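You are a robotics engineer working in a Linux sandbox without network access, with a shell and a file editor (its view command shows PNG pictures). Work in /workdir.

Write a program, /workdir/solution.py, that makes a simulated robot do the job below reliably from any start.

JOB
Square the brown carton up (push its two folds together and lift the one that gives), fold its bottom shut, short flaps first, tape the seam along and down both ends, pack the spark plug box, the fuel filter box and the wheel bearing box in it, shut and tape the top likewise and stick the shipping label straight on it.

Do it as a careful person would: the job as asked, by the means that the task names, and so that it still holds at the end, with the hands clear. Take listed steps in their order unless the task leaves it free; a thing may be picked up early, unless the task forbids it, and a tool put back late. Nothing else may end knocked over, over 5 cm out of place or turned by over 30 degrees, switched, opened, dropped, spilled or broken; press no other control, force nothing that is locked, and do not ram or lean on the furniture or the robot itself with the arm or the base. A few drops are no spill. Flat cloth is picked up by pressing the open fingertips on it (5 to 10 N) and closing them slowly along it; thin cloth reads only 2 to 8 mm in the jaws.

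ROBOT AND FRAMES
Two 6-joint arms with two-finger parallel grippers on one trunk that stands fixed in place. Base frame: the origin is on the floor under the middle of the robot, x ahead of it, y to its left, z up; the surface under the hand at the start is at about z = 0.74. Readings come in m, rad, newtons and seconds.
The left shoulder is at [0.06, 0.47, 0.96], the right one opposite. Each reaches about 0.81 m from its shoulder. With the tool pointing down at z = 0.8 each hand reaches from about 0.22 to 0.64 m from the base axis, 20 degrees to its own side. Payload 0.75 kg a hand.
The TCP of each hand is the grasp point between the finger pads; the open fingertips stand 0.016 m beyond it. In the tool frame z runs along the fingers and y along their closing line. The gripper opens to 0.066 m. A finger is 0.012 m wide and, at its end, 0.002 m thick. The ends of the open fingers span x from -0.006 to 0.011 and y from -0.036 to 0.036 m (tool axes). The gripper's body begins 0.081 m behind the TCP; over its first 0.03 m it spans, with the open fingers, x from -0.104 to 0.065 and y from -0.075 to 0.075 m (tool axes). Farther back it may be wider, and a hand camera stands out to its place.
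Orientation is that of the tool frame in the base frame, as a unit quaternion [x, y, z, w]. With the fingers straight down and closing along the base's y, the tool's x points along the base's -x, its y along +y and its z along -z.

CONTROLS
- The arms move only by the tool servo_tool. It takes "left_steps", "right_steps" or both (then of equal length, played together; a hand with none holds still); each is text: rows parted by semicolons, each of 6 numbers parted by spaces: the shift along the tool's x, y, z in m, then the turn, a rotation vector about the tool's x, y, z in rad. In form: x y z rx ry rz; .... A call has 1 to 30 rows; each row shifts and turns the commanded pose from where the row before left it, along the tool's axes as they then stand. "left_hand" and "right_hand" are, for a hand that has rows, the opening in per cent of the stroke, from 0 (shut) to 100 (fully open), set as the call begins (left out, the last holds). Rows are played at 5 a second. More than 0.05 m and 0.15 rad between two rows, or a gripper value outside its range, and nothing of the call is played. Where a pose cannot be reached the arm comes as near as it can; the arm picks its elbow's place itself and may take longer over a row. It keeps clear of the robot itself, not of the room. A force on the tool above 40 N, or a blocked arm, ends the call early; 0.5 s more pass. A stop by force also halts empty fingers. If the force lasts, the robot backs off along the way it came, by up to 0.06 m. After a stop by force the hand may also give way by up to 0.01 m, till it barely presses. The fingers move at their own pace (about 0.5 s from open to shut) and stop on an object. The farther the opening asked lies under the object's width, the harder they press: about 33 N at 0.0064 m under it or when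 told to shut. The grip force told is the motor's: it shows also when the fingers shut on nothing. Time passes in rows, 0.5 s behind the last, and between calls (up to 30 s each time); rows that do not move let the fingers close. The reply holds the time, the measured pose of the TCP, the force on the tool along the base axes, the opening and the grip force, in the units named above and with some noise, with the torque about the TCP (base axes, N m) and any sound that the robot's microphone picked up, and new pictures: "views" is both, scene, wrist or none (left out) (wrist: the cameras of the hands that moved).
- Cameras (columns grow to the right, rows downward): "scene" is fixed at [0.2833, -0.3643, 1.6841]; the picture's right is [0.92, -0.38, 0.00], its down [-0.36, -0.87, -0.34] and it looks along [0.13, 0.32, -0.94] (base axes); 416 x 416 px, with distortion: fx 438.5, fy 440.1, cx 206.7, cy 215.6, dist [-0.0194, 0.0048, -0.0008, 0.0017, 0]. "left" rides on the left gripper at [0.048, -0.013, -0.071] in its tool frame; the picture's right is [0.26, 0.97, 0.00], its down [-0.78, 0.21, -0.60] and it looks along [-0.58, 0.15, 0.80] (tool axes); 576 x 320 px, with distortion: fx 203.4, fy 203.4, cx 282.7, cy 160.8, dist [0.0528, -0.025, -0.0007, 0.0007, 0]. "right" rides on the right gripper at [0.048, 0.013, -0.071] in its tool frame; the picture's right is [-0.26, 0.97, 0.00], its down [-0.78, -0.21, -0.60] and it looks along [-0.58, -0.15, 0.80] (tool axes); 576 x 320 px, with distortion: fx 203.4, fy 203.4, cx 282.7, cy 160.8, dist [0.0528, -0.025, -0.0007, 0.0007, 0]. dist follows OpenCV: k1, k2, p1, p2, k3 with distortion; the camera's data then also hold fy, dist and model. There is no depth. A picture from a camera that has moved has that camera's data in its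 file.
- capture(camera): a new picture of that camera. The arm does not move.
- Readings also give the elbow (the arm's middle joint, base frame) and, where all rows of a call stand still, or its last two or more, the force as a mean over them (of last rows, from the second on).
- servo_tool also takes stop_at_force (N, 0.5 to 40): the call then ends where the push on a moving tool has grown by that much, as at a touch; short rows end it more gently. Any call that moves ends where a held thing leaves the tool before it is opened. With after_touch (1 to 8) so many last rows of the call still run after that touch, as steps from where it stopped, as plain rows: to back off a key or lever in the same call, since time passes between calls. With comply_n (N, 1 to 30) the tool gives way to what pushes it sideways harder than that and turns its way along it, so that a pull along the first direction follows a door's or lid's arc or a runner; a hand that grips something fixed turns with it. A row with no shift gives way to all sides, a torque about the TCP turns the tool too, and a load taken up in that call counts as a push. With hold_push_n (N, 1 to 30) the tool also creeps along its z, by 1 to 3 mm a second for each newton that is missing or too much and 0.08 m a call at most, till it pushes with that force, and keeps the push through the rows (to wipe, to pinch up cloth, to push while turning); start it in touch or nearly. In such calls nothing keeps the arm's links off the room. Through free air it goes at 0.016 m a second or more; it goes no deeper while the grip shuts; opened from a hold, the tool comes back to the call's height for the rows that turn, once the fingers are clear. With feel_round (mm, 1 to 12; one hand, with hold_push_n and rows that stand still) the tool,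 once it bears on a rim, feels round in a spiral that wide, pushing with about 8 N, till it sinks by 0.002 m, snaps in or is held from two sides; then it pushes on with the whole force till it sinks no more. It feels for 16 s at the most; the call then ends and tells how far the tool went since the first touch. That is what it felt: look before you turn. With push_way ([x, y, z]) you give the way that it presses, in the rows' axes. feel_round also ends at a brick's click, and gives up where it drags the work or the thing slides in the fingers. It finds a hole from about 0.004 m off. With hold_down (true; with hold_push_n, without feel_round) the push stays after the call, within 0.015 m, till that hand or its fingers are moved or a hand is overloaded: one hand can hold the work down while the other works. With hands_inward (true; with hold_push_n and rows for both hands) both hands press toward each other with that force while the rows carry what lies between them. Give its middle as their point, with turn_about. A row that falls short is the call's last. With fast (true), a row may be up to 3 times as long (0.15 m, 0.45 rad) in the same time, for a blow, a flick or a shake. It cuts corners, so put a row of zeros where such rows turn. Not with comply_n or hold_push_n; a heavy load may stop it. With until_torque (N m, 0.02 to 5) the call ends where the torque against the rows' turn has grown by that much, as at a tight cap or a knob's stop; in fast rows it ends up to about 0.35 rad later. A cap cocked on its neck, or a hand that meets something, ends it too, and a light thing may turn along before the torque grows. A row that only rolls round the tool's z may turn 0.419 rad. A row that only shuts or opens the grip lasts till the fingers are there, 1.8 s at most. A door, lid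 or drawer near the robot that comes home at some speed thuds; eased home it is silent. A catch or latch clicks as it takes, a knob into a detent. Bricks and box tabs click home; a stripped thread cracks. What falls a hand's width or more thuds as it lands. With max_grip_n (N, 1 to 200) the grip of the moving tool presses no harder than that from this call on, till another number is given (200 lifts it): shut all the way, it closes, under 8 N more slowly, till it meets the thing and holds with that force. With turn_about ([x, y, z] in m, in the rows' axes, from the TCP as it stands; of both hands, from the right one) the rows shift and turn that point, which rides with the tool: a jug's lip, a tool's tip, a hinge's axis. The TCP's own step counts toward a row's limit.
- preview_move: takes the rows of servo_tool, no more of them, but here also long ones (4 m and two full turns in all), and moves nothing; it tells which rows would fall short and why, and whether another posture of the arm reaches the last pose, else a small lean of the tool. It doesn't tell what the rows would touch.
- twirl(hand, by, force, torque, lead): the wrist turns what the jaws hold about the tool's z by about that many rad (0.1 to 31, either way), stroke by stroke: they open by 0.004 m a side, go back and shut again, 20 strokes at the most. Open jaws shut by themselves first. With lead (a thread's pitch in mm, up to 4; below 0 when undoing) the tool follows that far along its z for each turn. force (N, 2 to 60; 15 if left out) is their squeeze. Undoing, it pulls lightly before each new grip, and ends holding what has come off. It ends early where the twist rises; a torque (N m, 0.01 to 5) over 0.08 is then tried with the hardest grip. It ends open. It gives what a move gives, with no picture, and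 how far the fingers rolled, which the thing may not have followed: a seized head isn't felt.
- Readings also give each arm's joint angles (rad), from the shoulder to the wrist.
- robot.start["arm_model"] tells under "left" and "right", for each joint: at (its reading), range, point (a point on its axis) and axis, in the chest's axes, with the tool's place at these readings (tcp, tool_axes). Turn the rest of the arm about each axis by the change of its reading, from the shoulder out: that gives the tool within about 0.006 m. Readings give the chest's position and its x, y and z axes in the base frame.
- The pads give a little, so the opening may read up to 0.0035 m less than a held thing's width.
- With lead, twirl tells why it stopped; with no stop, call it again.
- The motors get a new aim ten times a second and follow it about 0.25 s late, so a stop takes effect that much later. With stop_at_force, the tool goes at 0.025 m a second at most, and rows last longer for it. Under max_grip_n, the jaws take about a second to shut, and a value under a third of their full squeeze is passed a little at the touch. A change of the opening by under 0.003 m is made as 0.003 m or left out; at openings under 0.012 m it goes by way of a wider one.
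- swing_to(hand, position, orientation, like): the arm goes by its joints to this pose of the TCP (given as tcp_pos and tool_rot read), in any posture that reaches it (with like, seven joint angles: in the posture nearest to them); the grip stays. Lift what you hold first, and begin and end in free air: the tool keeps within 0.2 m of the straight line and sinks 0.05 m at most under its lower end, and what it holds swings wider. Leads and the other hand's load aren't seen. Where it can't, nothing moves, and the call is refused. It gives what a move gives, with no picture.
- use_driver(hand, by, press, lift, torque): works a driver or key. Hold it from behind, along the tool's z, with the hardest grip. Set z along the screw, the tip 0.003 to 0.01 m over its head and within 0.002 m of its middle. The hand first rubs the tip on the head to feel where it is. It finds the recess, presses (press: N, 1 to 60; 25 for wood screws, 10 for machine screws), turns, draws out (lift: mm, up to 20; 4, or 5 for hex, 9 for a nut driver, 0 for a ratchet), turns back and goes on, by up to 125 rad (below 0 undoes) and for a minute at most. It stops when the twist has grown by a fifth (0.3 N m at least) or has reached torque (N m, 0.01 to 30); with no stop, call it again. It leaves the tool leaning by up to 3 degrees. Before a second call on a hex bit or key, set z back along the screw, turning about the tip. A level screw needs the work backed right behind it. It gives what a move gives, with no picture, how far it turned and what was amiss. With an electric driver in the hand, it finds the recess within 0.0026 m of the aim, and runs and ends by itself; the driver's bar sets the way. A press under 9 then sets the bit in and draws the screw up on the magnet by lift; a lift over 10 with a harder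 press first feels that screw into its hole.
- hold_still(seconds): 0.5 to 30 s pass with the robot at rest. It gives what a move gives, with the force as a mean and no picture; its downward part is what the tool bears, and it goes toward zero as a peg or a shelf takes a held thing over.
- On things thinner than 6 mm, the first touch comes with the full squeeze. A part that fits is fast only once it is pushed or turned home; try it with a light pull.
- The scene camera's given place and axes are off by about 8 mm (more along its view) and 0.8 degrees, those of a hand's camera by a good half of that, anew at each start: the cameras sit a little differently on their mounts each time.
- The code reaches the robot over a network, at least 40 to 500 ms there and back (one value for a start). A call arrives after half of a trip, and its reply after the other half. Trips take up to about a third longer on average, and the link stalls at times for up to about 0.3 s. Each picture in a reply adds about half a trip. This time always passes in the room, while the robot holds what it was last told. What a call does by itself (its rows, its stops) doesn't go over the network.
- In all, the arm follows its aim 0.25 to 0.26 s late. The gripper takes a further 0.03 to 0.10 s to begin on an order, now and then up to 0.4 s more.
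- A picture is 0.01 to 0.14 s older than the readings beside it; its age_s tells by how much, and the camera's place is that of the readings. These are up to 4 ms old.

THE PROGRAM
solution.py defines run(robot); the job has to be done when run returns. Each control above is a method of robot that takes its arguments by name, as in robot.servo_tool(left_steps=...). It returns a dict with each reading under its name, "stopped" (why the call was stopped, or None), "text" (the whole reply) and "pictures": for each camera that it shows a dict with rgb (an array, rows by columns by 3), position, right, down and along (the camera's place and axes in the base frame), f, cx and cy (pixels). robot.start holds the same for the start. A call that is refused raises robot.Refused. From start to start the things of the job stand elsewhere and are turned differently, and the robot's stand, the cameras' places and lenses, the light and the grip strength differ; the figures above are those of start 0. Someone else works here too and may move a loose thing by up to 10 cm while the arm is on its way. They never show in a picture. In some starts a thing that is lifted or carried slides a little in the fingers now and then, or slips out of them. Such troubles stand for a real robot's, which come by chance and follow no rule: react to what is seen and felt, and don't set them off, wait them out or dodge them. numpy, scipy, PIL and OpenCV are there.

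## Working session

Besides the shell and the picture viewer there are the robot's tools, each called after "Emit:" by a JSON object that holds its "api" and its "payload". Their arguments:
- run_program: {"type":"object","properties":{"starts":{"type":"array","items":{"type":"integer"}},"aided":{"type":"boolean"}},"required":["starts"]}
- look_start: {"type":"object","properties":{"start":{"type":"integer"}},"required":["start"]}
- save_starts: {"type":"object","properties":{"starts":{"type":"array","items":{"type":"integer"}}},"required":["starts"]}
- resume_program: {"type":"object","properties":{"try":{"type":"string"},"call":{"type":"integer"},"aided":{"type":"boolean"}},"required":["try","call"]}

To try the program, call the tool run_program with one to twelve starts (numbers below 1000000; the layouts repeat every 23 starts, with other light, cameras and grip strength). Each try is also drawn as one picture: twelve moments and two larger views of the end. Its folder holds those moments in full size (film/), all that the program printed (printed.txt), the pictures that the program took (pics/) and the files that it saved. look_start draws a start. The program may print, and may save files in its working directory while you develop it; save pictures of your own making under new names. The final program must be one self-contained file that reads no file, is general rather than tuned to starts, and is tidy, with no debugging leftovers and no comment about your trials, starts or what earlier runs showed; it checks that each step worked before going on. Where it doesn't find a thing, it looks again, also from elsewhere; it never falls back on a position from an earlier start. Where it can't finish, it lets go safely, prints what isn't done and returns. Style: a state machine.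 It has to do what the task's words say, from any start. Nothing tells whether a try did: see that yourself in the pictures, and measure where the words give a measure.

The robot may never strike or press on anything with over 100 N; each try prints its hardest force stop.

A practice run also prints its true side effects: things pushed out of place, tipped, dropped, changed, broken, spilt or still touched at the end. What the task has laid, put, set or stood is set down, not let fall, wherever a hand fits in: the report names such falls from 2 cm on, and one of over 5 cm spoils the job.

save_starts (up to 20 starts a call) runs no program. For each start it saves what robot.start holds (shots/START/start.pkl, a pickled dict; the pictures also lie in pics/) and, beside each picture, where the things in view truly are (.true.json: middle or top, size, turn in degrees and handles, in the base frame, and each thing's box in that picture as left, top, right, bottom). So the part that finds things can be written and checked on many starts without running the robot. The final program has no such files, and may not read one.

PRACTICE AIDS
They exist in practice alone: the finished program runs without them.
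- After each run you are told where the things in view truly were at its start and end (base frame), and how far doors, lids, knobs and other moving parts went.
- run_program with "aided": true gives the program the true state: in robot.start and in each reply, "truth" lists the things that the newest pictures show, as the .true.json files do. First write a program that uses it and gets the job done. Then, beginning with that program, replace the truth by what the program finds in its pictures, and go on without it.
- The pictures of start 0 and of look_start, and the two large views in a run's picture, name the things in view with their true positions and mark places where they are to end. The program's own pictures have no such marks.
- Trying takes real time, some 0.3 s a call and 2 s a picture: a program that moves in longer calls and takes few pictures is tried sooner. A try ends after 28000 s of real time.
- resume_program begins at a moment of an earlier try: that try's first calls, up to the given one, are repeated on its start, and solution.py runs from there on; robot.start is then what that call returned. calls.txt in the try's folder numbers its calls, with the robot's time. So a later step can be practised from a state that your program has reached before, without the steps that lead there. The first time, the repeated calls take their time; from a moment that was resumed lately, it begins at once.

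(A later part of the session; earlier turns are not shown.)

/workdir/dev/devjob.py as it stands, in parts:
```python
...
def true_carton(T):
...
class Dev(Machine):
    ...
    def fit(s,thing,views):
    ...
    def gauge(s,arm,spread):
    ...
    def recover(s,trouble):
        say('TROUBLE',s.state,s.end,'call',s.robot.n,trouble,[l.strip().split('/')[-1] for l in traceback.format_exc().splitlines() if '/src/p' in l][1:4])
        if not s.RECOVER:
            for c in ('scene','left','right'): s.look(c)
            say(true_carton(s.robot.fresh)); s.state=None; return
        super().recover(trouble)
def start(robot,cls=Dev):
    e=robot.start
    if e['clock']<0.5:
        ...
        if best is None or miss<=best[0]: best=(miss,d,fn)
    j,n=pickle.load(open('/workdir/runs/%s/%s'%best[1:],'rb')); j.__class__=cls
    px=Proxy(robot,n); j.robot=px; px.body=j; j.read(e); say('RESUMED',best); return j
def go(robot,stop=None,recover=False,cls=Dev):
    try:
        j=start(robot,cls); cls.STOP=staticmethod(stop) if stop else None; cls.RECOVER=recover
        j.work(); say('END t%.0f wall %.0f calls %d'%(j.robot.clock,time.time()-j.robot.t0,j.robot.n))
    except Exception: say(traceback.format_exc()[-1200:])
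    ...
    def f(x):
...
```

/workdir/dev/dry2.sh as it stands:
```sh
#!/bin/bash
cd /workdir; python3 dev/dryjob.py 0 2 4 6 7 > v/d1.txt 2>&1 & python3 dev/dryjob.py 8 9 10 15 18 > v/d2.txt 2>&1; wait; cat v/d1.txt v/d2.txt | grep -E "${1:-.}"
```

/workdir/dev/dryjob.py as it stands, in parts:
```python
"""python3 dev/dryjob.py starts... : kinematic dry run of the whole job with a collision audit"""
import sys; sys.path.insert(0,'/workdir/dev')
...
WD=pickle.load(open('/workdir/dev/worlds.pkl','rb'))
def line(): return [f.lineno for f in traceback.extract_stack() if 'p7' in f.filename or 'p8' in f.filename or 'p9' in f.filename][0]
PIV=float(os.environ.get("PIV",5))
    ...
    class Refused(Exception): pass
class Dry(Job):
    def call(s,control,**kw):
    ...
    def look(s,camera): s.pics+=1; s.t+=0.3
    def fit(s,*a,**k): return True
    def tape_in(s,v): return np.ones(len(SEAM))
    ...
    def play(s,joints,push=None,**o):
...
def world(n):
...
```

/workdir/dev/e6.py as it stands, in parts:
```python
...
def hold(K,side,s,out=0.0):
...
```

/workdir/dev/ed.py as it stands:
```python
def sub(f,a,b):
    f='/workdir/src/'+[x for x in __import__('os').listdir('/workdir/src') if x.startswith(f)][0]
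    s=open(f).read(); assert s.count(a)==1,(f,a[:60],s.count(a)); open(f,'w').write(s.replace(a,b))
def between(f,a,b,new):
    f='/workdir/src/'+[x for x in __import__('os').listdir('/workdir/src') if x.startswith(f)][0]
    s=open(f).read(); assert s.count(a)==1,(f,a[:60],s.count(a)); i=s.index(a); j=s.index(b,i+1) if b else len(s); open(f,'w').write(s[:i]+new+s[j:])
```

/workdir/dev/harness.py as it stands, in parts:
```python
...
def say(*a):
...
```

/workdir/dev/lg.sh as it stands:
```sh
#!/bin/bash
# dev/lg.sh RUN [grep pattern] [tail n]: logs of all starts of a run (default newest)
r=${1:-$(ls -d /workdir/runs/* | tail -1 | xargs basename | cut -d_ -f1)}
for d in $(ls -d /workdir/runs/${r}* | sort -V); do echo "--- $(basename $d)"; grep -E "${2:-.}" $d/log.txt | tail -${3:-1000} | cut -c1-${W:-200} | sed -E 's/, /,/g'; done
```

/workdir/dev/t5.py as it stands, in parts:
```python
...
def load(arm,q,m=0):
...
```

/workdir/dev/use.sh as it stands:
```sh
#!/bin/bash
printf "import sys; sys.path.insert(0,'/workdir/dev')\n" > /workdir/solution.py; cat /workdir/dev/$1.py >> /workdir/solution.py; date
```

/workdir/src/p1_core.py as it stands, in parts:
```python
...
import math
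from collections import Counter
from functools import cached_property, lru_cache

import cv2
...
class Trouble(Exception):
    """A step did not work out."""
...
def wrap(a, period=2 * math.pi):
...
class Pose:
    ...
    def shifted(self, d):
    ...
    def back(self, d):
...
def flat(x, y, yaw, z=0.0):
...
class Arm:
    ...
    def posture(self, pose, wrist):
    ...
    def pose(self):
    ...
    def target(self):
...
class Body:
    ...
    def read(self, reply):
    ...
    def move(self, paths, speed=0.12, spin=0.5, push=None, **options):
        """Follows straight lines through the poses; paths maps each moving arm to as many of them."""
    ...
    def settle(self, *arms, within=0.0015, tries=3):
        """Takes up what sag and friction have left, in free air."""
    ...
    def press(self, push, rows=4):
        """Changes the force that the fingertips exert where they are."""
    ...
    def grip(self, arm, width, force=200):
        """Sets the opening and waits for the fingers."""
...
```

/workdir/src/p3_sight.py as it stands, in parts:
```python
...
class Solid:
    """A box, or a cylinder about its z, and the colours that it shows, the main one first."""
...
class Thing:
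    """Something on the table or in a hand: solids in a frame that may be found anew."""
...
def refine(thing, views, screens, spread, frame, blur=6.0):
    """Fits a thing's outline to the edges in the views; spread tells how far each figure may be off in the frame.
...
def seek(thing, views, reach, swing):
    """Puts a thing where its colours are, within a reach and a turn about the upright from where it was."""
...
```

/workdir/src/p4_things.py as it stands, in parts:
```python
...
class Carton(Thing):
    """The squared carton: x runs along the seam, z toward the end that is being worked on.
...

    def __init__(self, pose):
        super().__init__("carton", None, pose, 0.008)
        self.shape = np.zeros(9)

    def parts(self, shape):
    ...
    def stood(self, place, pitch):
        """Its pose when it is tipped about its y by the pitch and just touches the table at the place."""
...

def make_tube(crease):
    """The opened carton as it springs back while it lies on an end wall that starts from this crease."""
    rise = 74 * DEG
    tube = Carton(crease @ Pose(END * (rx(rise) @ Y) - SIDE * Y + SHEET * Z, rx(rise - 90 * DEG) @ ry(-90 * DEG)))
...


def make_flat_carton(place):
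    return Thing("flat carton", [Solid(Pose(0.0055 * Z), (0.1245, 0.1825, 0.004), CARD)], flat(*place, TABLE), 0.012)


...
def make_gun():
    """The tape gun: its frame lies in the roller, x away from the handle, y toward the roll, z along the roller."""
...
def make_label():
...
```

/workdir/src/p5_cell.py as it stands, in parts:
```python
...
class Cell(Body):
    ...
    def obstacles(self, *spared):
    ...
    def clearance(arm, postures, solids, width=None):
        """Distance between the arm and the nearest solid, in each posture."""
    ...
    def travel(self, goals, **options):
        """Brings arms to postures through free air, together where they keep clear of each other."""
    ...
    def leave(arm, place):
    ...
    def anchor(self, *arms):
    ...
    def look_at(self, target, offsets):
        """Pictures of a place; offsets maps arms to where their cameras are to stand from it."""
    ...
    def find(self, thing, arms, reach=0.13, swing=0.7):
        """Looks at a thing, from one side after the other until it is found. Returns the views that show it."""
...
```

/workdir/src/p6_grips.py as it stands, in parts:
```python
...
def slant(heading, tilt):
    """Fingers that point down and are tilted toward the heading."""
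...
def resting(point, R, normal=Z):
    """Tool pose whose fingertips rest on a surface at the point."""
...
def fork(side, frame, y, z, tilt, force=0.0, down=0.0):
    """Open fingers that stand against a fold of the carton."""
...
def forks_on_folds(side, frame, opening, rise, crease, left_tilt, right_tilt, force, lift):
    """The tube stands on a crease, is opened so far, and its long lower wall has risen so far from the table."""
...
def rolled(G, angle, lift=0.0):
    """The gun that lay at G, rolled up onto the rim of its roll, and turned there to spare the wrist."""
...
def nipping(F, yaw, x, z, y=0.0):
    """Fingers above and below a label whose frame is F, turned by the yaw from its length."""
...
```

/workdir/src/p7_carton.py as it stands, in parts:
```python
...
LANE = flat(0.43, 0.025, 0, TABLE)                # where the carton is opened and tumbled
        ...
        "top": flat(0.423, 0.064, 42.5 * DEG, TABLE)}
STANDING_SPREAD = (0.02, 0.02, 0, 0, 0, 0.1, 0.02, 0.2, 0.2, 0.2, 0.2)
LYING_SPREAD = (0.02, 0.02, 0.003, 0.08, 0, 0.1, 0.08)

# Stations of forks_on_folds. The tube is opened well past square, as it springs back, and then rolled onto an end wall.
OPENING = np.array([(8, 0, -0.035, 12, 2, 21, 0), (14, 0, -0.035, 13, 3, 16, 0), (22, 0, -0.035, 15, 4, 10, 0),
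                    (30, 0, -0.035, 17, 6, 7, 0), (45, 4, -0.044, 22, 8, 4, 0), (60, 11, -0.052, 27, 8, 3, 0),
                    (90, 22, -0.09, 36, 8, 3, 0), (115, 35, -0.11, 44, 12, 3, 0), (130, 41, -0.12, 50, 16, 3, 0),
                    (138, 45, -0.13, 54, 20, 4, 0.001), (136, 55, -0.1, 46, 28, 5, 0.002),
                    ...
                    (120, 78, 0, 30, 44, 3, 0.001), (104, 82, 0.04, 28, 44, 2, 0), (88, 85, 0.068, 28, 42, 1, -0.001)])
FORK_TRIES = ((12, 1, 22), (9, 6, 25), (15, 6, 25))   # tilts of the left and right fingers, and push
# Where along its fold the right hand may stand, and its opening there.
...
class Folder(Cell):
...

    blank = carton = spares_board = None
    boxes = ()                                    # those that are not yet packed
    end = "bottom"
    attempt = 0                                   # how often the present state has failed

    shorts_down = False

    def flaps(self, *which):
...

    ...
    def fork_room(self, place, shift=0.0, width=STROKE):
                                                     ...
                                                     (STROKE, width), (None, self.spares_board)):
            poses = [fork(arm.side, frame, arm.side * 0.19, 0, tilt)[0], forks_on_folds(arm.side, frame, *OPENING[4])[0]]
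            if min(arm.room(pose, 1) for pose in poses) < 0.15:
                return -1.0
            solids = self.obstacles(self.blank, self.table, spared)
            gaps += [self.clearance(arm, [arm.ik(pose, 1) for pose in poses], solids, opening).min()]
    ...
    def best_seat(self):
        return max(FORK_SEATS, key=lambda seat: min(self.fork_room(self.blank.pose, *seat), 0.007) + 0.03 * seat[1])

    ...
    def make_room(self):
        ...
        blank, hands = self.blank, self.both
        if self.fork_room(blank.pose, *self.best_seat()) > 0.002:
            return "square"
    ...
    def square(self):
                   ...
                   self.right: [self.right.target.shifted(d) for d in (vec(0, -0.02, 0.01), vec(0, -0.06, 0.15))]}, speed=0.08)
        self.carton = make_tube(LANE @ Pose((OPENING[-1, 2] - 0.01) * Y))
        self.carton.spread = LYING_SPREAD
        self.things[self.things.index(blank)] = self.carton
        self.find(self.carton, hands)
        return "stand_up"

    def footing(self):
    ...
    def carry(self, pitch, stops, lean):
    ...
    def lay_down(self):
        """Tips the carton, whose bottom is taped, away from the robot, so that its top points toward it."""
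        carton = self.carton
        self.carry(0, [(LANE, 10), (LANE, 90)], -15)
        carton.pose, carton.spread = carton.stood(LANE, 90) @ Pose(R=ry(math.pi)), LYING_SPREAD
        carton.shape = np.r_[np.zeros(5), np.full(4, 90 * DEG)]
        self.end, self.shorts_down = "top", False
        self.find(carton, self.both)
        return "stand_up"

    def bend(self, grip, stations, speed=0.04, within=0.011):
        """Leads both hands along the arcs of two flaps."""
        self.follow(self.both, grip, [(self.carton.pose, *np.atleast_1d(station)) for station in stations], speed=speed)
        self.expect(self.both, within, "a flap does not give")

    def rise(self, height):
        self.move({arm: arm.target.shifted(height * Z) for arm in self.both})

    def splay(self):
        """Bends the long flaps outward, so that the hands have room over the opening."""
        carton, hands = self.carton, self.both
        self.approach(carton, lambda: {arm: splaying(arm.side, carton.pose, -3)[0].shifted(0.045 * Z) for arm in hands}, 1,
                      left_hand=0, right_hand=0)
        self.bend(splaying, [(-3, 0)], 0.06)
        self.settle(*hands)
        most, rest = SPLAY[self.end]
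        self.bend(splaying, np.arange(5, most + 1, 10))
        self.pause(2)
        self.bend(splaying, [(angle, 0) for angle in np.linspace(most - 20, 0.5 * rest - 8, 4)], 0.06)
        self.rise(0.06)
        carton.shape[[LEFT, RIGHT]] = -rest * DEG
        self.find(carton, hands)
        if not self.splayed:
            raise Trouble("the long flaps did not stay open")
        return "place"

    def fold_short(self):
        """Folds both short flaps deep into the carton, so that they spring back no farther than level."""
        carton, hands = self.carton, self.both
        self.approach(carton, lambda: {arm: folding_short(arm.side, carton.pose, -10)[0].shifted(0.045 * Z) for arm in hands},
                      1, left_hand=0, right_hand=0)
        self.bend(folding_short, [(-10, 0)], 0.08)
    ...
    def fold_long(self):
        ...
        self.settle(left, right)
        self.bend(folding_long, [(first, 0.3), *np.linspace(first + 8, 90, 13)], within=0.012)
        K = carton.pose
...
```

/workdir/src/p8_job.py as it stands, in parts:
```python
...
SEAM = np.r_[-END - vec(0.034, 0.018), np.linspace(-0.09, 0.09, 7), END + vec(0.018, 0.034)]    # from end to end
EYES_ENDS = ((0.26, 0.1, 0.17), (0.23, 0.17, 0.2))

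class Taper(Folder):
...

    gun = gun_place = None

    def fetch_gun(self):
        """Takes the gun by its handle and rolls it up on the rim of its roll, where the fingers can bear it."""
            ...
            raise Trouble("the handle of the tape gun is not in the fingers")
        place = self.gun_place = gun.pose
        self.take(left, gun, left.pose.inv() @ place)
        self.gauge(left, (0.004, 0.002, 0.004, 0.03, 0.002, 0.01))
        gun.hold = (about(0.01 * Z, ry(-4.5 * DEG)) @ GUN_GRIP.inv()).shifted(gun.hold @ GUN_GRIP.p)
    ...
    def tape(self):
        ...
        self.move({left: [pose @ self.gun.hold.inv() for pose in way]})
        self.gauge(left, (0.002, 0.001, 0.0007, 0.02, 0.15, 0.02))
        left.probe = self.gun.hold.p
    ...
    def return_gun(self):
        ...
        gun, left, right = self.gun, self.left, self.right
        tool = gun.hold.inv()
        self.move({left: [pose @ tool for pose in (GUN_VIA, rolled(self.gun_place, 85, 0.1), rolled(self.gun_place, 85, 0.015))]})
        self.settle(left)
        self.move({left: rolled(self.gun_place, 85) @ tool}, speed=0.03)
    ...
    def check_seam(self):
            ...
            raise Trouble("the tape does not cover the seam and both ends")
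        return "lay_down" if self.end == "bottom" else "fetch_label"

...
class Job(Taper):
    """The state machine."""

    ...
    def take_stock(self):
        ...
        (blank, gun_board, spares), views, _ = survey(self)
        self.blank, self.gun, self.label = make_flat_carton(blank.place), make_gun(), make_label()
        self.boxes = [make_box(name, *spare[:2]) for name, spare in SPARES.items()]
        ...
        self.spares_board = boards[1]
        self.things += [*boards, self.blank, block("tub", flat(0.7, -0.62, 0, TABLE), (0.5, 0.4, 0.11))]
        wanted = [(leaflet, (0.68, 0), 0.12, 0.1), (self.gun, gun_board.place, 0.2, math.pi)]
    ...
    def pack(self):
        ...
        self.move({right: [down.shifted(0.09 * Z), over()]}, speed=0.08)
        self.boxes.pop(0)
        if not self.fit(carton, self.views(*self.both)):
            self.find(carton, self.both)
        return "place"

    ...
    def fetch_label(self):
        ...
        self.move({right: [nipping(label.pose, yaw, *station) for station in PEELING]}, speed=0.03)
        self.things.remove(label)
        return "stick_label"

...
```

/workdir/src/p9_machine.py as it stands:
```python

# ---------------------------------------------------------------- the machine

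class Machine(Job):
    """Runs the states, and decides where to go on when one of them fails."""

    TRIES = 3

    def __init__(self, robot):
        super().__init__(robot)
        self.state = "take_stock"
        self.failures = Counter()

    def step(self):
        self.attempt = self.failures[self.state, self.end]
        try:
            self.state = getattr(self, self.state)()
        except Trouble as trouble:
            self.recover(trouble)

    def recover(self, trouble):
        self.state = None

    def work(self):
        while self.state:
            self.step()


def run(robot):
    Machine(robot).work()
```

```bash
cd /workdir/dev; cat > t8.py <<'E'
from dryjob import *
import devjob
W2=pickle.load(open('/workdir/dev/worlds2.pkl','rb'))
for n in (15,7,13):
    j=pickle.load(open(W2[n],'rb'))[0]; arm=j.right
    print(n,[(t.name,mm) for t in j.things if t.name in ('feeder','wheel bearing box') for mm in [((j.blank.pose.inv()@t.pose).p*1000).round()]])
    for sh,w in FORK_SEATS+((0.015,0.012),(0.0,0.012),(0.012,0.03)):
        P=j.blank.pose@Pose(sh*X); poses=[fork(-1,P,-0.19,0,1)[0],forks_on_folds(-1,P,*OPENING[4])[0]]
        g=sorted((c.min(),t.name,c.argmin()) for t in j.things if t not in (j.blank,j.table,j.spares_board) for c in [j.clearance(arm,[arm.ik(p,1) for p in poses],t.solids,w)])
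        print('  ',sh,w,' '.join('%s %.0f@%d'%(nm[:6],d*1000,k) for d,nm,k in g[:2]))
E
python3 t8.py
```

```text
15 [('wheel bearing box', array([ -52., -223.,   18.])), ('feeder', array([ 102., -292.,    5.]))]
   0 0.066 wheel  -9@0 label -0@0
   0.012 0.054 label -0@0 wheel  0@0
   -0.012 0.054 wheel  -9@0 label 2@0
   0 0.04 wheel  -1@0 label -0@0
   0.02 0.04 label -0@0 feeder 1@0
   -0.02 0.04 wheel  -9@0 label 10@0
   0.028 0.024 label -0@0 feeder 1@0
   -0.028 0.024 wheel  -9@0 feeder 14@0
   0.015 0.012 label -0@0 feeder 1@0
   0.0 0.012 label -0@0 wheel  9@0
   0.012 0.03 label -0@0 feeder 2@0
7 [('wheel bearing box', array([ -82., -237.,   18.])), ('feeder', array([  64., -322.,    5.]))]
   0 0.066 feeder 1@0 wheel  11@0
   0.012 0.054 feeder 2@0 label 21@0
   -0.012 0.054 feeder 1@0 wheel  6@0
   0 0.04 feeder 1@0 label 21@0
   0.02 0.04 feeder 1@0 label 22@0
   -0.02 0.04 feeder 2@0 wheel  5@0
   0.028 0.024 feeder 1@0 label 22@0
   -0.028 0.024 wheel  5@0 feeder 10@0
   0.015 0.012 feeder 2@0 label 21@0
   0.0 0.012 feeder 1@0 label 21@0
   0.012 0.03 feeder 2@0 label 21@0
13 [('wheel bearing box', array([  26., -240.,   18.])), ('feeder', array([ 180., -309.,    5.]))]
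   0 0.066 wheel  5@0 feeder 52@0
   0.012 0.054 wheel  5@0 feeder 43@0
   -0.012 0.054 wheel  5@0 spark  56@0
   0 0.04 wheel  5@0 feeder 52@0
   0.02 0.04 wheel  5@0 feeder 38@0
   -0.02 0.04 wheel  6@0 spark  56@0
   0.028 0.024 wheel  5@0 feeder 33@0
   -0.028 0.024 wheel  8@0 spark  56@0
   0.015 0.012 wheel  5@0 feeder 41@0
   0.0 0.012 wheel  6@0 feeder 52@0
   0.012 0.03 wheel  5@0 feeder 43@0
```

```bash
cd /workdir/dev; python3 - <<'E'
from ed import *
sub('p7','poses = [fork(arm.side, frame, arm.side * 0.19, 0, tilt)[0],','poses = [fork(arm.side, frame, arm.side * 0.19, 0.004 * (arm.side < 0), tilt)[0],')
sub('p7','*seat), 0.007) + 0.03 * seat[1])','*seat), 0.005) + 0.03 * seat[1])')
sub('p7','FORK_TRIES = ((12, 1, 22), (9, 6, 25), (15, 6, 25)) ','FORK_TRIES = ((12, 1, 22), (9, 3, 25), (15, 0, 25)) ')
E
cat > t8.py <<'E'
from dryjob import *
import devjob
W2=pickle.load(open('/workdir/dev/worlds2.pkl','rb'))
for n in sorted({*WD,*W2}):
    if n in W2: j=pickle.load(open(W2[n],'rb'))[0]
    else: j=world(n); j.take_stock()
    s=j.best_seat(); print(n,s,'%.1f'%(1000*j.fork_room(j.blank.pose,*s)),end='; ')
E
python3 t8.py; cd ..; dev/dry2.sh "TROUBLE|^square|^[0-9]|Error"; cat > dev/f10.py <<'E'
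from devjob import *
from f9 import corners
PERT=dict()
def run(robot): go(robot,stop=lambda s:s.state=='stand_up')
E
dev/use.sh f10
```

```text
0 (0, 0.066) 14.4; 1 (0, 0.066) 20.2; 2 (0, 0.066) 4.8; 3 (0, 0.066) 6.4; 4 (0, 0.066) 19.5; 5 (0, 0.066) 14.0; 6 (0, 0.066) 8.2; 7 (0, 0.066) 4.4; 8 (0, 0.066) 16.1; 9 (0, 0.066) 8.5; 10 (0, 0.066) 18.9; 11 (0, 0.066) 14.2; 13 (0, 0.066) 6.1; 15 (0.012, 0.054) 3.6; 18 (0, 0.066) 17.9; 0: t761 p122 d0 nip0; 2: t758 p122 d0 nip0; 4: t766 p122 d0 nip-20; 6: t759 p122 d0 nip0; 7: t756 p122 d0 nip0; 
squareb r:board -3(7@135); l:table -0(6@138); r:table 3(6@135); l:board 4(2@133); l:tape gu 10(2@142); r:wheel b 9(6@133); r:feeder 6(7@135)
8: t761 p122 d0 nip30; 9: t756 p122 d0 nip0; 10: t762 p122 d0 nip0; 15: t760 p122 d0 nip0; 18: t758 p122 d0 nip-10; 
squareb r:board -3(9@135); l:table -0(9@138); r:table 3(8@135); r:wheel b 3(15@135); r:feeder 4(15@135); r:label 5(15@135)
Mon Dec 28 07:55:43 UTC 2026
```

Emit:
{"api": "resume_program", "payload": {"try": "099_start15", "call": 44, "aided": true}}

```text
start 15: the program ran to its end; ended at 89 s after 22 calls; force stops 0; side effects: none; picture: runs/101_start15/film.png
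truly, at the start (base frame, m): spark plug box middle [0.362, -0.313, 0.759], turned -86.0 degrees; brown carton inside top [0.437, 0.076, 0.819], turned -89.0 degrees; fuel filter box middle [0.438, -0.334, 0.763], turned -86.0 degrees; wheel bearing box middle [0.436, -0.224, 0.758], turned -86.0 degrees; shipping label middle [0.566, -0.291, 0.821], turned -86.0 degrees; brown carton back bottom flap middle [0.396, -0.075, 0.752], turned to 0.0 degrees (shut 90.0, open 0.0); spares board middle [0.484, -0.276, 0.743], turned -86.0 degrees; brown carton left bottom flap middle [0.396, 0.11, 0.749], turned to 0.0 degrees (shut 90.0, open 0.0); brown carton front bottom flap middle [0.393, 0.075, 0.742], turned to 0.0 degrees (shut 90.0, open 0.0); brown carton back wall middle [0.485, -0.073, 0.752], turned to 178.0 degrees (shut 90.0, open 0.0); label feeder middle [0.592, -0.289, 0.783], turned -86.0 degrees; brown carton left wall middle [0.481, 0.112, 0.749], turned to 2.0 degrees (shut 90.0, open 0.0); brown carton back top flap middle [0.574, -0.071, 0.752], turned to 0.0 degrees (shut 90.0, open 0.0); brown carton left top flap middle [0.566, 0.114, 0.749], turned to 0.0 degrees (shut 90.0, open 0.0); brown carton front top flap middle [0.571, 0.079, 0.742], turned to 0.0 degrees (shut 90.0, open 0.0)
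truly, at the end (base frame, m): brown carton middle [0.422, 0.118, 0.851], turned -89.0 degrees; spark plug box middle [0.362, -0.313, 0.759], turned -86.0 degrees; fuel filter box middle [0.438, -0.334, 0.763], turned -86.0 degrees; wheel bearing box middle [0.436, -0.224, 0.758], turned -86.0 degrees; shipping label middle [0.566, -0.291, 0.821], turned -86.0 degrees; brown carton left bottom flap middle [0.338, 0.059, 0.962], turned to 0.0 degrees (shut 90.0, open 0.0); brown carton left wall middle [0.423, 0.06, 0.962], turned to 79.7 degrees (shut 90.0, open 0.0); brown carton front bottom flap middle [0.333, 0.116, 0.851], turned to 0.6 degrees (shut 90.0, open 0.0); brown carton back bottom flap middle [0.336, -0.038, 0.852], turned to 0.0 degrees (shut 90.0, open 0.0); brown carton back wall middle [0.424, -0.036, 0.852], turned to 100.3 degrees (shut 90.0, open 0.0); brown carton left top flap middle [0.508, 0.062, 0.962], turned to 0.0 degrees (shut 90.0, open 0.0); brown carton front top flap middle [0.511, 0.119, 0.851], turned to 0.0 degrees (shut 90.0, open 0.0); brown carton back top flap middle [0.513, -0.034, 0.852], turned to 0.0 degrees (shut 90.0, open 0.0); brown carton right bottom flap middle [0.339, 0.02, 0.742], turned to 0.3 degrees (shut 90.0, open 0.0); spares board middle [0.485, -0.276, 0.743], turned -86.0 degrees; red tape gun middle [0.531, 0.341, 0.775], turned 13.0 degrees
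truly, parts that move: brown carton back bottom flap turns from 90 (shut) to 0 (open) degrees: 0 at the start, 0 to 0 on the way, 0 at the end; brown carton left bottom flap turns from 90 (shut) to 0 (open) degrees: 0 at the start, 0 to 0 on the way, 0 at the end; brown carton front bottom flap turns from 90 (shut) to 0 (open) degrees: 0 at the start, 0 to 0.6 on the way, 0.6 at the end; brown carton back wall turns from 90 (shut) to 0 (open) degrees: 178 at the start, 45 to 178 on the way, 100.3 at the end; brown carton left wall turns from 90 (shut) to 0 (open) degrees: 2 at the start, 2 to 135 on the way, 79.7 at the end; brown carton back top flap turns from 90 (shut) to 0 (open) degrees: 0 at the start, 0 to 0 on the way, 0 at the end; brown carton left top flap turns from 90 (shut) to 0 (open) degrees: 0 at the start, 0 to 0 on the way, 0 at the end; brown carton front top flap turns from 90 (shut) to 0 (open) degrees: 0 at the start, 0 to 0 on the way, 0 at the end
```

```bash
cd /workdir; dev/lg.sh "" "." 14
```

```text
--- 101_start15
RESUMED (np.float64(0.0),'099_start15','ck_044_make_room.pkl')
== make_room bottom call 44 t53
== square bottom call 44 t53
 50 fit flat c ok v3 0.62/178 d1,0.5 [486,1,740] h1.6 TRUE [482,77,742] y-89
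 57 exp the fold was not lifte: l[1,3,-2] F[-7,29,10] r[5,-1,5] F[2,-23,-5]
 66 fit carton ok v3 0.53/595 d6,5.8 [426,41,852] h0.6 [-11,0,0,0,0] TRUE [423,41,851] h0.7 s9.4  rise80/-0
STOP before stand_up bottom call 66 t88
END t88 wall 40 calls 66
```

```bash
cd /workdir/dev; python3 - <<'E'
from ed import *
sub('p4','rise = 74 * DEG','rise = 78 * DEG')
sub('p4','''def make_tube(crease):''','''def make_tube(crease):''')
sub('p7','''        if self.fork_room(blank.pose, *self.best_seat()) > 0.002:''','''        if self.fork_room(blank.pose, *self.best_seat()) > 0.002 - 0.002 * self.attempt:''')
sub('p7','''        self.carton = make_tube(LANE @ Pose((OPENING[-1, 2] - 0.01) * Y))
        self.carton.spread = LYING_SPREAD
        self.things[self.things.index(blank)] = self.carton
        self.find(self.carton, hands)
        return "stand_up"
''','''        self.adopt(make_tube(LANDING))
        self.find(self.carton, hands)
        return "stand_up"

    def adopt(self, carton):
        """Takes this for the model of the carton from now on."""
        self.things[self.things.index(self.carton)] = self.carton = carton
''')
E
grep -n "blank" ../src/p7_carton.py ../src/p8_job.py | wc -l; grep -n "spread" ../src/p[4-8]*.py | cut -c1-170
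```

```text
20
../src/p5_cell.py:139:        share, count = refine(thing, views, self.obstacles(thing, self.table), thing.spread, Pose(thing.pose.p))
../src/p5_cell.py:145:    def gauge(self, arm, spread):
../src/p5_cell.py:149:        refine(thing, [self.look(arm.name)], [], spread, arm.pose.back(-0.01), 12.0)
../src/p6_grips.py:37:    spread, lifted = 0.0025 * sin(opening / 2), opening - rise
../src/p6_grips.py:39:        return fork(1, frame, crease + 0.22 * cos(rise) + spread, 0.223 * sin(rise) - 0.001 + lift, left_tilt, force,
../src/p6_grips.py:41:    return fork(-1, frame, crease - 0.148 * cos(lifted) - spread, max(0.154 * sin(lifted) - 0.002 + lift, 0.011),
../src/p7_carton.py:196:        self.carton.spread = STANDING_SPREAD
../src/p7_carton.py:216:        carton.pose, carton.spread = carton.stood(LANE, 90) @ Pose(R=ry(math.pi)), LYING_SPREAD
../src/p8_job.py:122:        carton.spread = STANDING_SPREAD[:7]
```

```bash
cd /workdir/dev; python3 - <<'E'
from ed import *
import re
sub('p4','''    def __init__(self, pose):
        super().__init__("carton", None, pose, 0.008)
        self.shape = np.zeros(9)
''','''    taped = False                                # whether tape holds the upper flaps

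    def __init__(self, pose, shape):
        super().__init__("carton", None, pose, 0.008)
        self.shape = np.array(shape, float)

    @property
    def spread(self):
        if self.pose.R[2, 2] < 0.5:
            return 0.02, 0.02, 0.003, 0.08, 0, 0.1, 0.08
        return (0.02, 0.02, 0, 0, 0, 0.1, 0.02) + (0 if self.taped else 0.2,) * 4
''')
between('p4','    rise = 78 * DEG','def make_flat_carton','''    rise, shear = 78 * DEG, -12 * DEG
    return Carton(crease @ Pose(END * (rx(rise) @ Y) - SIDE * Y + SHEET * Z, rx(shear) @ ry(-90 * DEG)), [shear] + [0] * 8)


''')
sub('p4','''def make_flat_carton(place):
    return Thing("flat carton", [Solid(Pose(0.0055 * Z), (0.1245, 0.1825, 0.004), CARD)], flat(*place, TABLE), 0.012)''','''def make_flat_carton(place):
    return Thing("flat carton", [Solid(Pose(0.0055 * Z), (0.1245, 0.1825, 0.004), CARD)], place, 0.012)''')
sub('p7','''STANDING_SPREAD = (0.02, 0.02, 0, 0, 0, 0.1, 0.02, 0.2, 0.2, 0.2, 0.2)
LYING_SPREAD = (0.02, 0.02, 0.003, 0.08, 0, 0.1, 0.08)
''','')
sub('p7','''FORK_TRIES = (''','''LANDING = LANE @ Pose(0.058 * Y)                  # where that crease ends up
FORK_TRIES = (''')
sub('p7','''        self.carton.spread = STANDING_SPREAD
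''','')
sub('p7','''    blank = carton = spares_board = None
    boxes = ()                                    # those that are not yet packed
    end = "bottom"
    attempt = 0                                   # how often the present state has failed

    shorts_down = False
''','''    carton = spares_board = None
    boxes = ()                                    # those that are not yet packed
    end = "bottom"                                # the end that is being worked on
    shorts_down = False
    attempt = 0                                   # how often the present state has been entered before
    failed = None                                 # the state in which the carton was last seen to be amiss
''')
between('p7','''        carton = self.carton
        self.carry(0, [(LANE, 10), (LANE, 90)], -15)''','    def bend(','''        self.carry(0, [(LANE, 10), (LANE, 90)], -15)
        self.find(self.carton, self.both)
        return "turn_to_top"

    def turn_to_top(self):
        self.adopt(Carton(self.carton.pose @ Pose(R=ry(math.pi)), [0] * 5 + [90 * DEG] * 4))
        self.end, self.shorts_down = "top", False
        return "stand_up"

    def guesses(self):
        """How the carton may lie after the last failure, each way with the state that goes on from there."""
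        if self.failed in ("make_room", "square"):
            return [("make_room", make_flat_carton(LANE)), ("stand_up", make_tube(LANDING))]
        shape, splay = self.carton.shape, -SPLAY[self.end][1]
        if self.failed == "stand_up":
            ways = [("stand_up", -90, shape), ("place", 0, shape)]
        elif self.failed == "lay_down":
            ways = [("turn_to_top", 90, shape), ("lay_down", 0, shape)]
        else:
            flaps = itertools.product([88], (splay, 35, 90)) if self.shorts_down else itertools.product((0, 45, 88), (0, splay))
            ways = [("place", 0, np.r_[shape[0], np.repeat(angles, 2) * DEG, shape[5:]]) for angles in flaps]
        return [(state, Carton(self.carton.stood(self.footing(), pitch), shape)) for state, pitch, shape in ways]

    def find_carton(self):
        """Looks how the carton lies after something has gone wrong with it."""
        x, y, z = EYES_FAR[self.attempt % len(EYES_FAR)]
        views = self.look_at(LANE @ (0.1 * Z), {arm: (x, y * arm.side, z) for arm in self.both})
        guesses, shares = self.guesses(), []
        for _, guess in guesses:
            seek(guess, views, 0.12, 0.6)
            shares.append(refine(guess, views, self.obstacles(self.carton, self.table), guess.spread, Pose(guess.pose.p))[0])
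        if max(shares) < 0.45:
            raise Trouble("the carton does not lie in any way that can be worked on")
        state, guess = guesses[np.argmax(shares)]
        self.adopt(guess)
        return state

''')
sub('p7','self.bend(folding_long, [(first, 0.3), *np.linspace(first + 8, 90, 13)], within=0.012)','self.bend(folding_long, [(first, 0.3), *np.linspace(min(first + 8, 90), 90, 13)], within=0.012)')
s=open('../src/p7_carton.py').read()
s=s.replace('self.blank','self.carton'); open('../src/p7_carton.py','w').write(s)
sub('p8','''        carton.spread = STANDING_SPREAD[:7]
''','''        carton.taped = True
''')
sub('p8','self.blank, self.gun, self.label = make_flat_carton(blank.place), make_gun(), make_label()','self.carton, self.gun, self.label = make_flat_carton(flat(*blank.place, TABLE)), make_gun(), make_label()')
sub('p8','self.things += [*boards, self.blank,','self.things += [*boards, self.carton,')
E
grep -n "def survey" -A48 ../src/p2_survey.py
```

```text
213:def survey(body):
214-    """Looks at the table from many sides, calibrates, and returns the slabs and the views."""
215-    arms = (body.left, body.right)
216-    for arm in arms:
217-        body.swing(arm, REST)
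218-    views = [body.look("scene")]
219-    for q in SURVEY:
220-        body.sweep({arm: q for arm in arms})
221-        body.pause(0.5)
222-        views += [body.look(arm.name) for arm in arms]
223-    body.sweep({arm: REST for arm in arms})
224-    for arm in (None, *arms):
225-        balance([view for view in views if view.arm is arm])
226-    slabs = make_slabs()
227-    for _ in range(2):
228-        guess_slabs(views, slabs)
229-        shares = calibrate(body, views, slabs)
230-    return slabs, views, shares
```

```bash
cd /workdir/dev; python3 - <<'E'
from ed import *
between('p8','        self.things.remove(label)\n',None,'''        if self.fit(label, self.views()):
            raise Trouble("the label is still on its feeder")
        self.things.remove(label)
        return "stick_label"

    def dab(self, point):
        """Presses the left fingertips on a point of the label, coming from above."""
        left, pose = self.left, resting(point, rz(self.carton.pose.yaw) @ slant(-90, 35))
        self.move({left: pose.shifted(0.014 * Z)}, speed=0.06)
        self.move({left: pose}, speed=0.025)
        self.press({left: -8 * Z})

    def lift_off(self, arm, height):
        self.press({arm: 0 * Z}, 2)
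        self.move({arm: arm.target.shifted(height * Z)}, speed=0.06)

    def over_label(self):
        left = self.left
        self.travel({left: left.posture(resting(self.label.pose @ vec(0.02, 0, 0.05), rz(self.carton.pose.yaw) @ slant(-90, 35)), 1)},
                    left_hand=55)
        self.anchor(left)

    def stick_label(self):
        """Lowers the label onto the top, free end first, and lets go of it once the left hand holds it down."""
        carton, label, (left, right) = self.carton, self.label, self.both

        def laying(x, z, y=0.0):
            return nipping(carton.pose, self.nip, x, LID + z, LABEL_Y + y)

        self.move({right: [laying(-0.09, 0.12, -0.05), laying(-0.024, 0.08)]})
        self.settle(right)
        self.find(carton, [left])
        self.move({right: [laying(*station) for station in LAYING]}, speed=0.025)
        label.pose = carton.pose @ Pose((0, LABEL_Y, LID + 0.0005))
        self.over_label()
        self.dab(label.pose @ (0.02 * X))
        self.grip(right, 0.008)
        self.move({right: laying(-0.062, 0.008)}, speed=0.02)
        self.move({right: laying(-0.1, 0.04)}, speed=0.04)
        self.lift_off(left, 0.04)
        return "press_label"

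    def press_label(self):
        """Dabs the label down all over, and looks how it sits."""
        carton, label = self.carton, self.label
        self.find(label, self.both, 0.06, 0.4)
        self.over_label()
        for x, y in ((-0.03, 0), (-0.03, 0.024), (-0.03, -0.024), (0.03, -0.024), (0.03, 0.024)):
            self.dab(label.pose @ vec(x, y, 0))
            self.lift_off(self.left, 0.014)
        self.fit(carton, self.find(label, self.both, 0.06, 0.4))
        seat = carton.pose.inv() @ label.pose
        if abs(wrap(seat.yaw, math.pi)) < 6 * DEG and abs(seat.p[0]) < END - 0.05 and abs(seat.p[1]) < SIDE - 0.03:
            self.undone.remove("stick the label straight on it")
        return "finish"
''')
sub('p8','''        return "lay_down" if self.end == "bottom" else "fetch_label"''','''        self.undone.remove(f"shut and tape its {self.end}")
        return "lay_down" if self.end == "bottom" else "fetch_label"''')
sub('p8','''        self.boxes.pop(0)
        if not self.fit(carton, self.views(*self.both)):
            self.find(carton, self.both)
''','''        self.undone.remove(f"pack the {self.boxes.pop(0).name}")
        if not self.fit(carton, self.views(*self.both)):
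            self.find(carton, self.both)
''')
sub('p8','''        tool = gun.hold.inv()
        self.move({left: [pose @ tool for pose in (GUN_VIA, rolled(self.gun_place, 85, 0.1), rolled(self.gun_place, 85, 0.015))]})
''','''        self.move({left: GUN_VIA @ gun.hold.inv()})
        self.gauge(left, GUN_PLAY)
        tool = gun.hold.inv()
        self.move({left: [rolled(self.gun_place, 85, lift) @ tool for lift in (0.1, 0.015)]})
''')
sub('p8','self.gauge(left, (0.002, 0.001, 0.0007, 0.02, 0.15, 0.02))','self.gauge(left, GUN_PLAY)')
sub('p8','EYES_ENDS =','GUN_PLAY = (0.002, 0.001, 0.0007, 0.02, 0.15, 0.02)            # how far the gun may shift and turn between the fingers\nEYES_ENDS =')
sub('p8','''        place = self.gun_place = gun.pose
''','''        place = gun.pose
        self.gun_place = self.gun_place if self.gun_dropped else place
''')
sub('p8','    gun = gun_place = None\n','    gun = gun_place = None\n    gun_dropped = False\n')
sub('p8','"""The state machine."""','"""The states that find everything, pack the boxes and stick the label on."""')
sub('p7','''        self.find(self.carton, self.both)
        return "place"

    def place(self):''','''        self.find(self.carton, self.both)
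        return "place"

    def place(self):''')
open('../src/p9_machine.py','w').write('''

# ---------------------------------------------------------------- the machine

class Machine(Job):
    """Runs the states, and decides where to go on when one of them fails."""

    VISITS = {"place": 9, "find_carton": 6}       # how often a state may be entered for the same piece of work ...
    USUAL_VISITS = 4                              # ... and any other
    # Where to go on with empty hands after a failure. All other states begin again by finding the carton.
    FALLBACKS = {"take_stock": "take_stock", "fetch_box": "fetch_box", "pack": "fetch_box", "return_gun": "check_seam",
                 "fetch_label": "fetch_label", "stick_label": "press_label", "press_label": "press_label", "finish": None}

    def __init__(self, robot):
        super().__init__(robot)
        self.state = "take_stock"
        self.visits = Counter()
        self.undone = ["shut and tape its bottom", *(f"pack the {name}" for name in SPARES),
                       "shut and tape its top", "stick the label straight on it"]

    def work(self):
        while self.state:
            self.step()
        squaring = ["square the carton up"] * (not isinstance(self.carton, Carton))
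        print("Not done: " + "; ".join(squaring + self.undone) + "." if self.undone else "The job is done.")

    def step(self):
        piece = self.state, self.end, len(self.boxes)
        self.attempt = self.visits[piece]
        self.visits[piece] += 1
        if self.attempt >= self.VISITS.get(self.state, self.USUAL_VISITS):
            print(f"Giving up after {self.attempt} tries at {self.state}.")
            self.state = "finish"
        try:
            self.state = getattr(self, self.state)()
        except Trouble as trouble:
            print(f"In {self.state}: {trouble}.")
            self.state = self.recover(trouble)

    def recover(self, trouble):
        """Frees the hands and returns the state to go on with."""
        state, (left, right) = self.state, self.both
        for arm in self.both:
            if arm.held and isinstance(trouble, Lost):
                self.gun_dropped |= arm.held is self.gun
                self.leave(arm, flat(*(arm.pose @ arm.held.hold).p[:2], arm.held.pose.yaw, arm.held.pose.p[2]))
        holds_down = state in ("fetch_gun", "tape", "return_gun") and right.push.any() and right.miss < 0.009
        for arm in [left] if holds_down and (left.held or state == "fetch_gun") else self.both:
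            with suppress(Trouble):
                self.back_off(arm)
        if state == "finish":
            return None
        if left.held or right.held:
            return "return_gun" if left.held else "pack"
        if state == "fetch_gun" and holds_down:
            return state
        if state != "find_carton":
            self.failed = state
        return self.FALLBACKS.get(state, "find_carton")

    def back_off(self, arm):
        """Takes the force off a hand, opens it if it is empty, and draws it back from whatever it touches."""
        arm.drift = np.zeros(6)
        self.play({arm: [arm.q] * 3}, {arm: 0 * Z})
        if arm.held:
            self.move({arm: arm.target.shifted(0.09 * Z)}, speed=0.05)
            return
        self.grip(arm, min(STROKE, arm.width + 0.012))
        self.move({arm: [arm.target.back(0.025), arm.target.back(0.04).shifted(0.07 * Z)]}, speed=0.05)

    def finish(self):
        """Sets down whatever a hand still holds, and takes both hands away."""
        for arm in self.both:
            with suppress(Trouble):
                if arm.held:
                    drop = (arm.pose @ arm.held.hold @ arm.held.cloud)[:, 2].min() - TABLE
                    self.move({arm: arm.target.shifted(-drop * Z)}, speed=0.025, stop_at_force=20)
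            with suppress(Trouble):
                if arm.held or arm.push.any():
                    arm.held, arm.load = None, Arm.load
                    self.back_off(arm)
        self.travel({arm: REST for arm in self.both})


def run(robot):
    Machine(robot).work()
''')
sub('p1','from collections import Counter\n','from collections import Counter\nfrom contextlib import suppress\n')
s=open('devjob.py').read()
s=s.replace('''        if not s.RECOVER:
            for c in ('scene','left','right'): s.look(c)
            say(true_carton(s.robot.fresh)); s.state=None; return
        super().recover(trouble)''','''        for c in ('scene','left','right'): s.look(c)
        say(true_carton(s.robot.fresh)); s.troubles=getattr(s,'troubles',0)+1
        if s.troubles>s.RECOVER: return None
        return super().recover(trouble)''')
s=s.replace('''j.__class__=cls
    px=''','''j.__class__=cls; j.troubles=0
    if 'blank' in j.__dict__ and j.carton is None: j.carton=j.blank
    if not hasattr(j,'undone'): j.visits=Counter(); j.undone=Machine(robot).undone
    px=''')
s=s.replace("j.work(); say('END t%.0f wall %.0f calls %d'%(j.robot.clock,time.time()-j.robot.t0,j.robot.n))","j.work(); say('END t%.0f wall %.0f calls %d'%(j.robot.clock,time.time()-j.robot.t0,j.robot.n),'undone',len(j.undone))")
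open('devjob.py','w').write(s)
s=open('dryjob.py').read()
s=s.replace('class Dry(Job)','class Dry(Machine)').replace("def fit(s,*a,**k): return True","def fit(s,t,v): return not (t is s.label and s.state=='fetch_label' and s.right.width==0)").replace("if 'p7' in f.filename or 'p8' in f.filename or 'p9' in f.filename][0]","if 'p7' in f.filename or 'p8' in f.filename or 'p9' in f.filename][0]")
open('dryjob.py','w').write(s)
E
cd ..; dev/dry2.sh "TROUBLE|^stick|^press|^fetch_l|^return|^[0-9]|Error|line"
```

```text
0: t773 p127 d0 nip0; 2: t770 p127 d0 nip0; 4: t775 p127 d0 nip-20; 6: t770 p127 d0 nip0; 7: t768 p127 d0 nip0; 
return_gunb l:board 6(2@103); l:room 3(2); l:tape gu -5(6@105)
return_gunt l:board 6(2@103); l:room 3(2); l:tape gu -5(6@105)
press_labelt l:bend 25(2); l:carton 0(2@319); :apart 18(4@319); l:q4 18(7)
stick_labelt r:q4 17(7)
8: t772 p127 d0 nip30; 9: t767 p127 d0 nip0; 10: t773 p127 d0 nip0; 15: t771 p127 d0 nip0; 18: t769 p127 d0 nip-10; 
return_gunb l:board 6(9@103); l:tape gu -5(9@105); l:room 3(18)
return_gunt l:board 6(9@103); l:tape gu -5(9@105); l:room 3(18)
press_labelt l:bend 24(15); l:carton 0(8@319); l:q4 18(10)
```

```bash
cd /workdir; sed -i 's/slant(-90, 35))/slant(-90, 48))/g' src/p8_job.py; dev/dry2.sh "TROUBLE|^stick|^press|Error|line"; ls runs/097_start0/*.png | tail -12; ls runs/097_start0/film
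```

```text
0 TROUBLE stick_label top the left arm cannot reach [0.455 0.059 0.913] /src/p8_job.py", line 289, in over_label
0: t706 p123 d0 nip0; 2 TROUBLE stick_label top the left arm cannot follow a path near [0.455 0.059 0.889] workdir/src/p8_job.py", line 279, in dab
2: t708 p123 d0 nip0; 4 TROUBLE stick_label top the left arm cannot follow a path near [0.455 0.059 0.868] workdir/src/p8_job.py", line 280, in dab
4: t713 p123 d0 nip-20; 6 TROUBLE stick_label top the left arm cannot follow a path near [0.455 0.059 0.863] workdir/src/p8_job.py", line 280, in dab
6: t709 p123 d0 nip0; 7 TROUBLE stick_label top the left arm cannot reach [0.455 0.059 0.913] /src/p8_job.py", line 289, in over_label
stick_labelt r:carton 6(4@303); l:q4 8(4); r:q4 17(7)
8 TROUBLE stick_label top the left arm cannot follow a path near [0.455 0.059 0.901] workdir/src/p8_job.py", line 279, in dab
8: t709 p123 d0 nip30; 9 TROUBLE stick_label top the left arm cannot follow a path near [0.455 0.059 0.901] workdir/src/p8_job.py", line 279, in dab
9: t705 p123 d0 nip0; 10 TROUBLE stick_label top the left arm cannot reach [0.455 0.059 0.913] /src/p8_job.py", line 289, in over_label
10: t707 p123 d0 nip0; 15 TROUBLE stick_label top the left arm cannot follow a path near [0.455 0.059 0.877] workdir/src/p8_job.py", line 279, in dab
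15: t708 p123 d0 nip0; 18 TROUBLE stick_label top the left arm cannot follow a path near [0.455 0.059 0.889] workdir/src/p8_job.py", line 279, in dab
stick_labelt r:carton 5(8@303)
runs/097_start0/p0477_left.png
runs/097_start0/p0483_left.png
runs/097_start0/p0488_left.png
runs/097_start0/p0522_scene.png
runs/097_start0/p0523_left.png
runs/097_start0/p0524_right.png
runs/097_start0/p0527_scene.png
runs/097_start0/p0528_right.png
runs/097_start0/p0531_scene.png
runs/097_start0/p0532_right.png
runs/097_start0/p0574_scene.png
runs/097_start0/p0575_left.png
00_382s.png
01_426s.png
02_476s.png
03_529s.png
04_589s.png
05_627s.png
06_670s.png
07_682s.png
08_761s.png
09_794s.png
10_844s.png
11_879s.png
```

```bash
cd /workdir; sed -i 's/slant(-90, 48))/slant(-90, 28))/g' src/p8_job.py; dev/dry2.sh "TROUBLE|^stick|^press|Error|line"; python3 dev/mont.py v/a.png 1.0 3 runs/097_start0/p0527_scene.png runs/097_start0/p0532_right.png runs/097_start0/film/10_844s.png runs/097_start0/p0574_scene.png runs/097_start0/p0575_left.png runs/097_start0/p0576_right.png
```

```text
press_labelt l:bend 25(2); l:carton 0(2@319); :apart 20(4@319)
stick_labelt r:q4 17(7)
press_labelt l:bend 24(15); l:carton 0(8@319)
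(836, 1638, 3) 5
```

View /workdir/v/a.png

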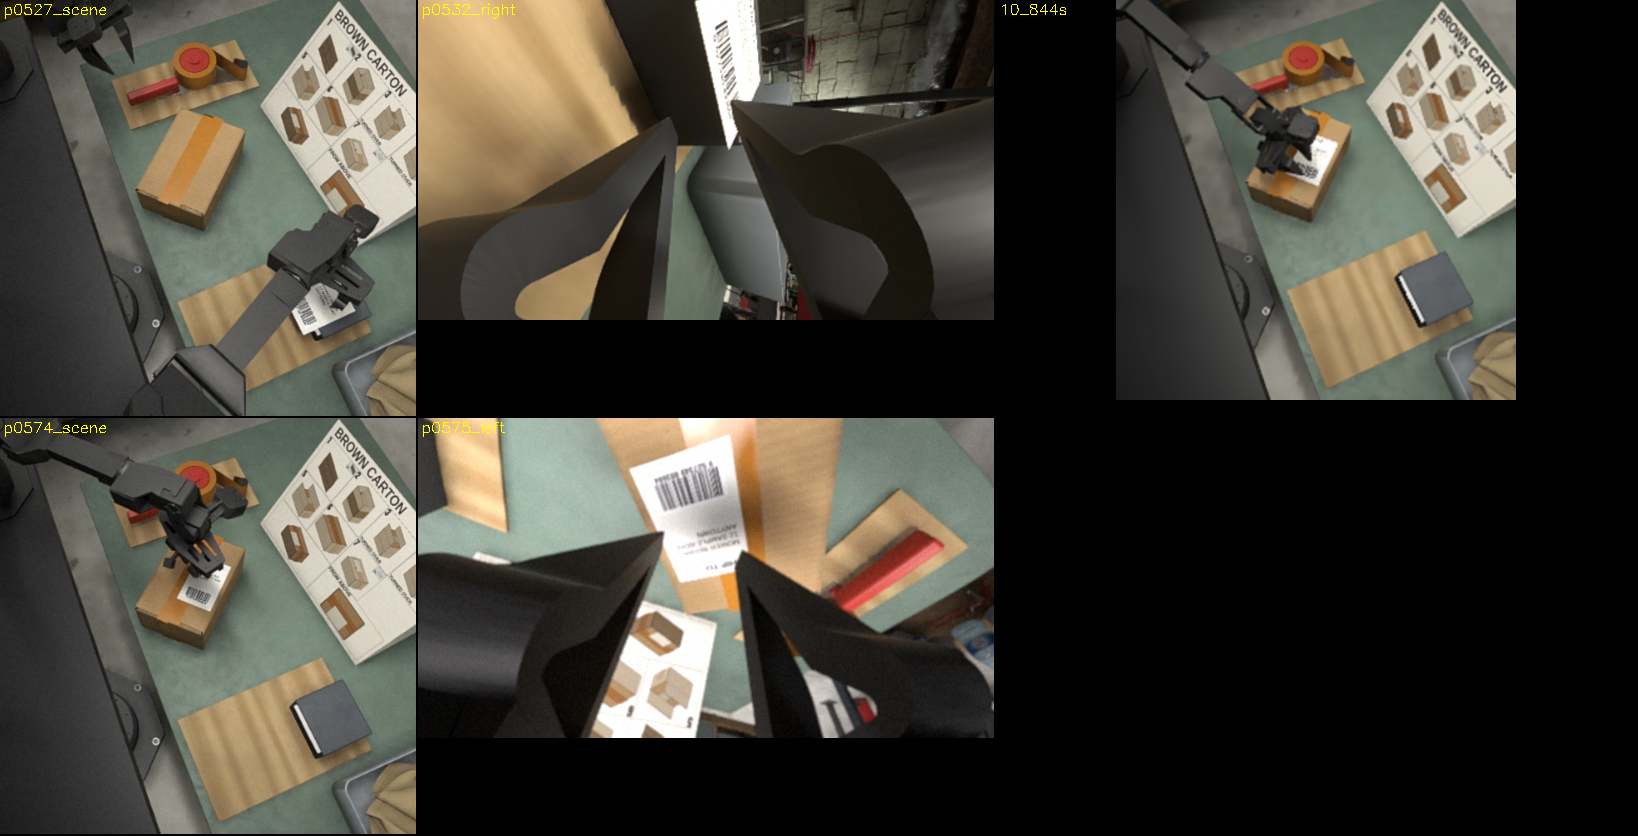

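```bash
cd /workdir; cat > dev/f7.py <<'E'
from devjob import *
def run(robot): go(robot,recover=2)
E
dev/use.sh f7
```

```text
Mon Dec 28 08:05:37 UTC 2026
```

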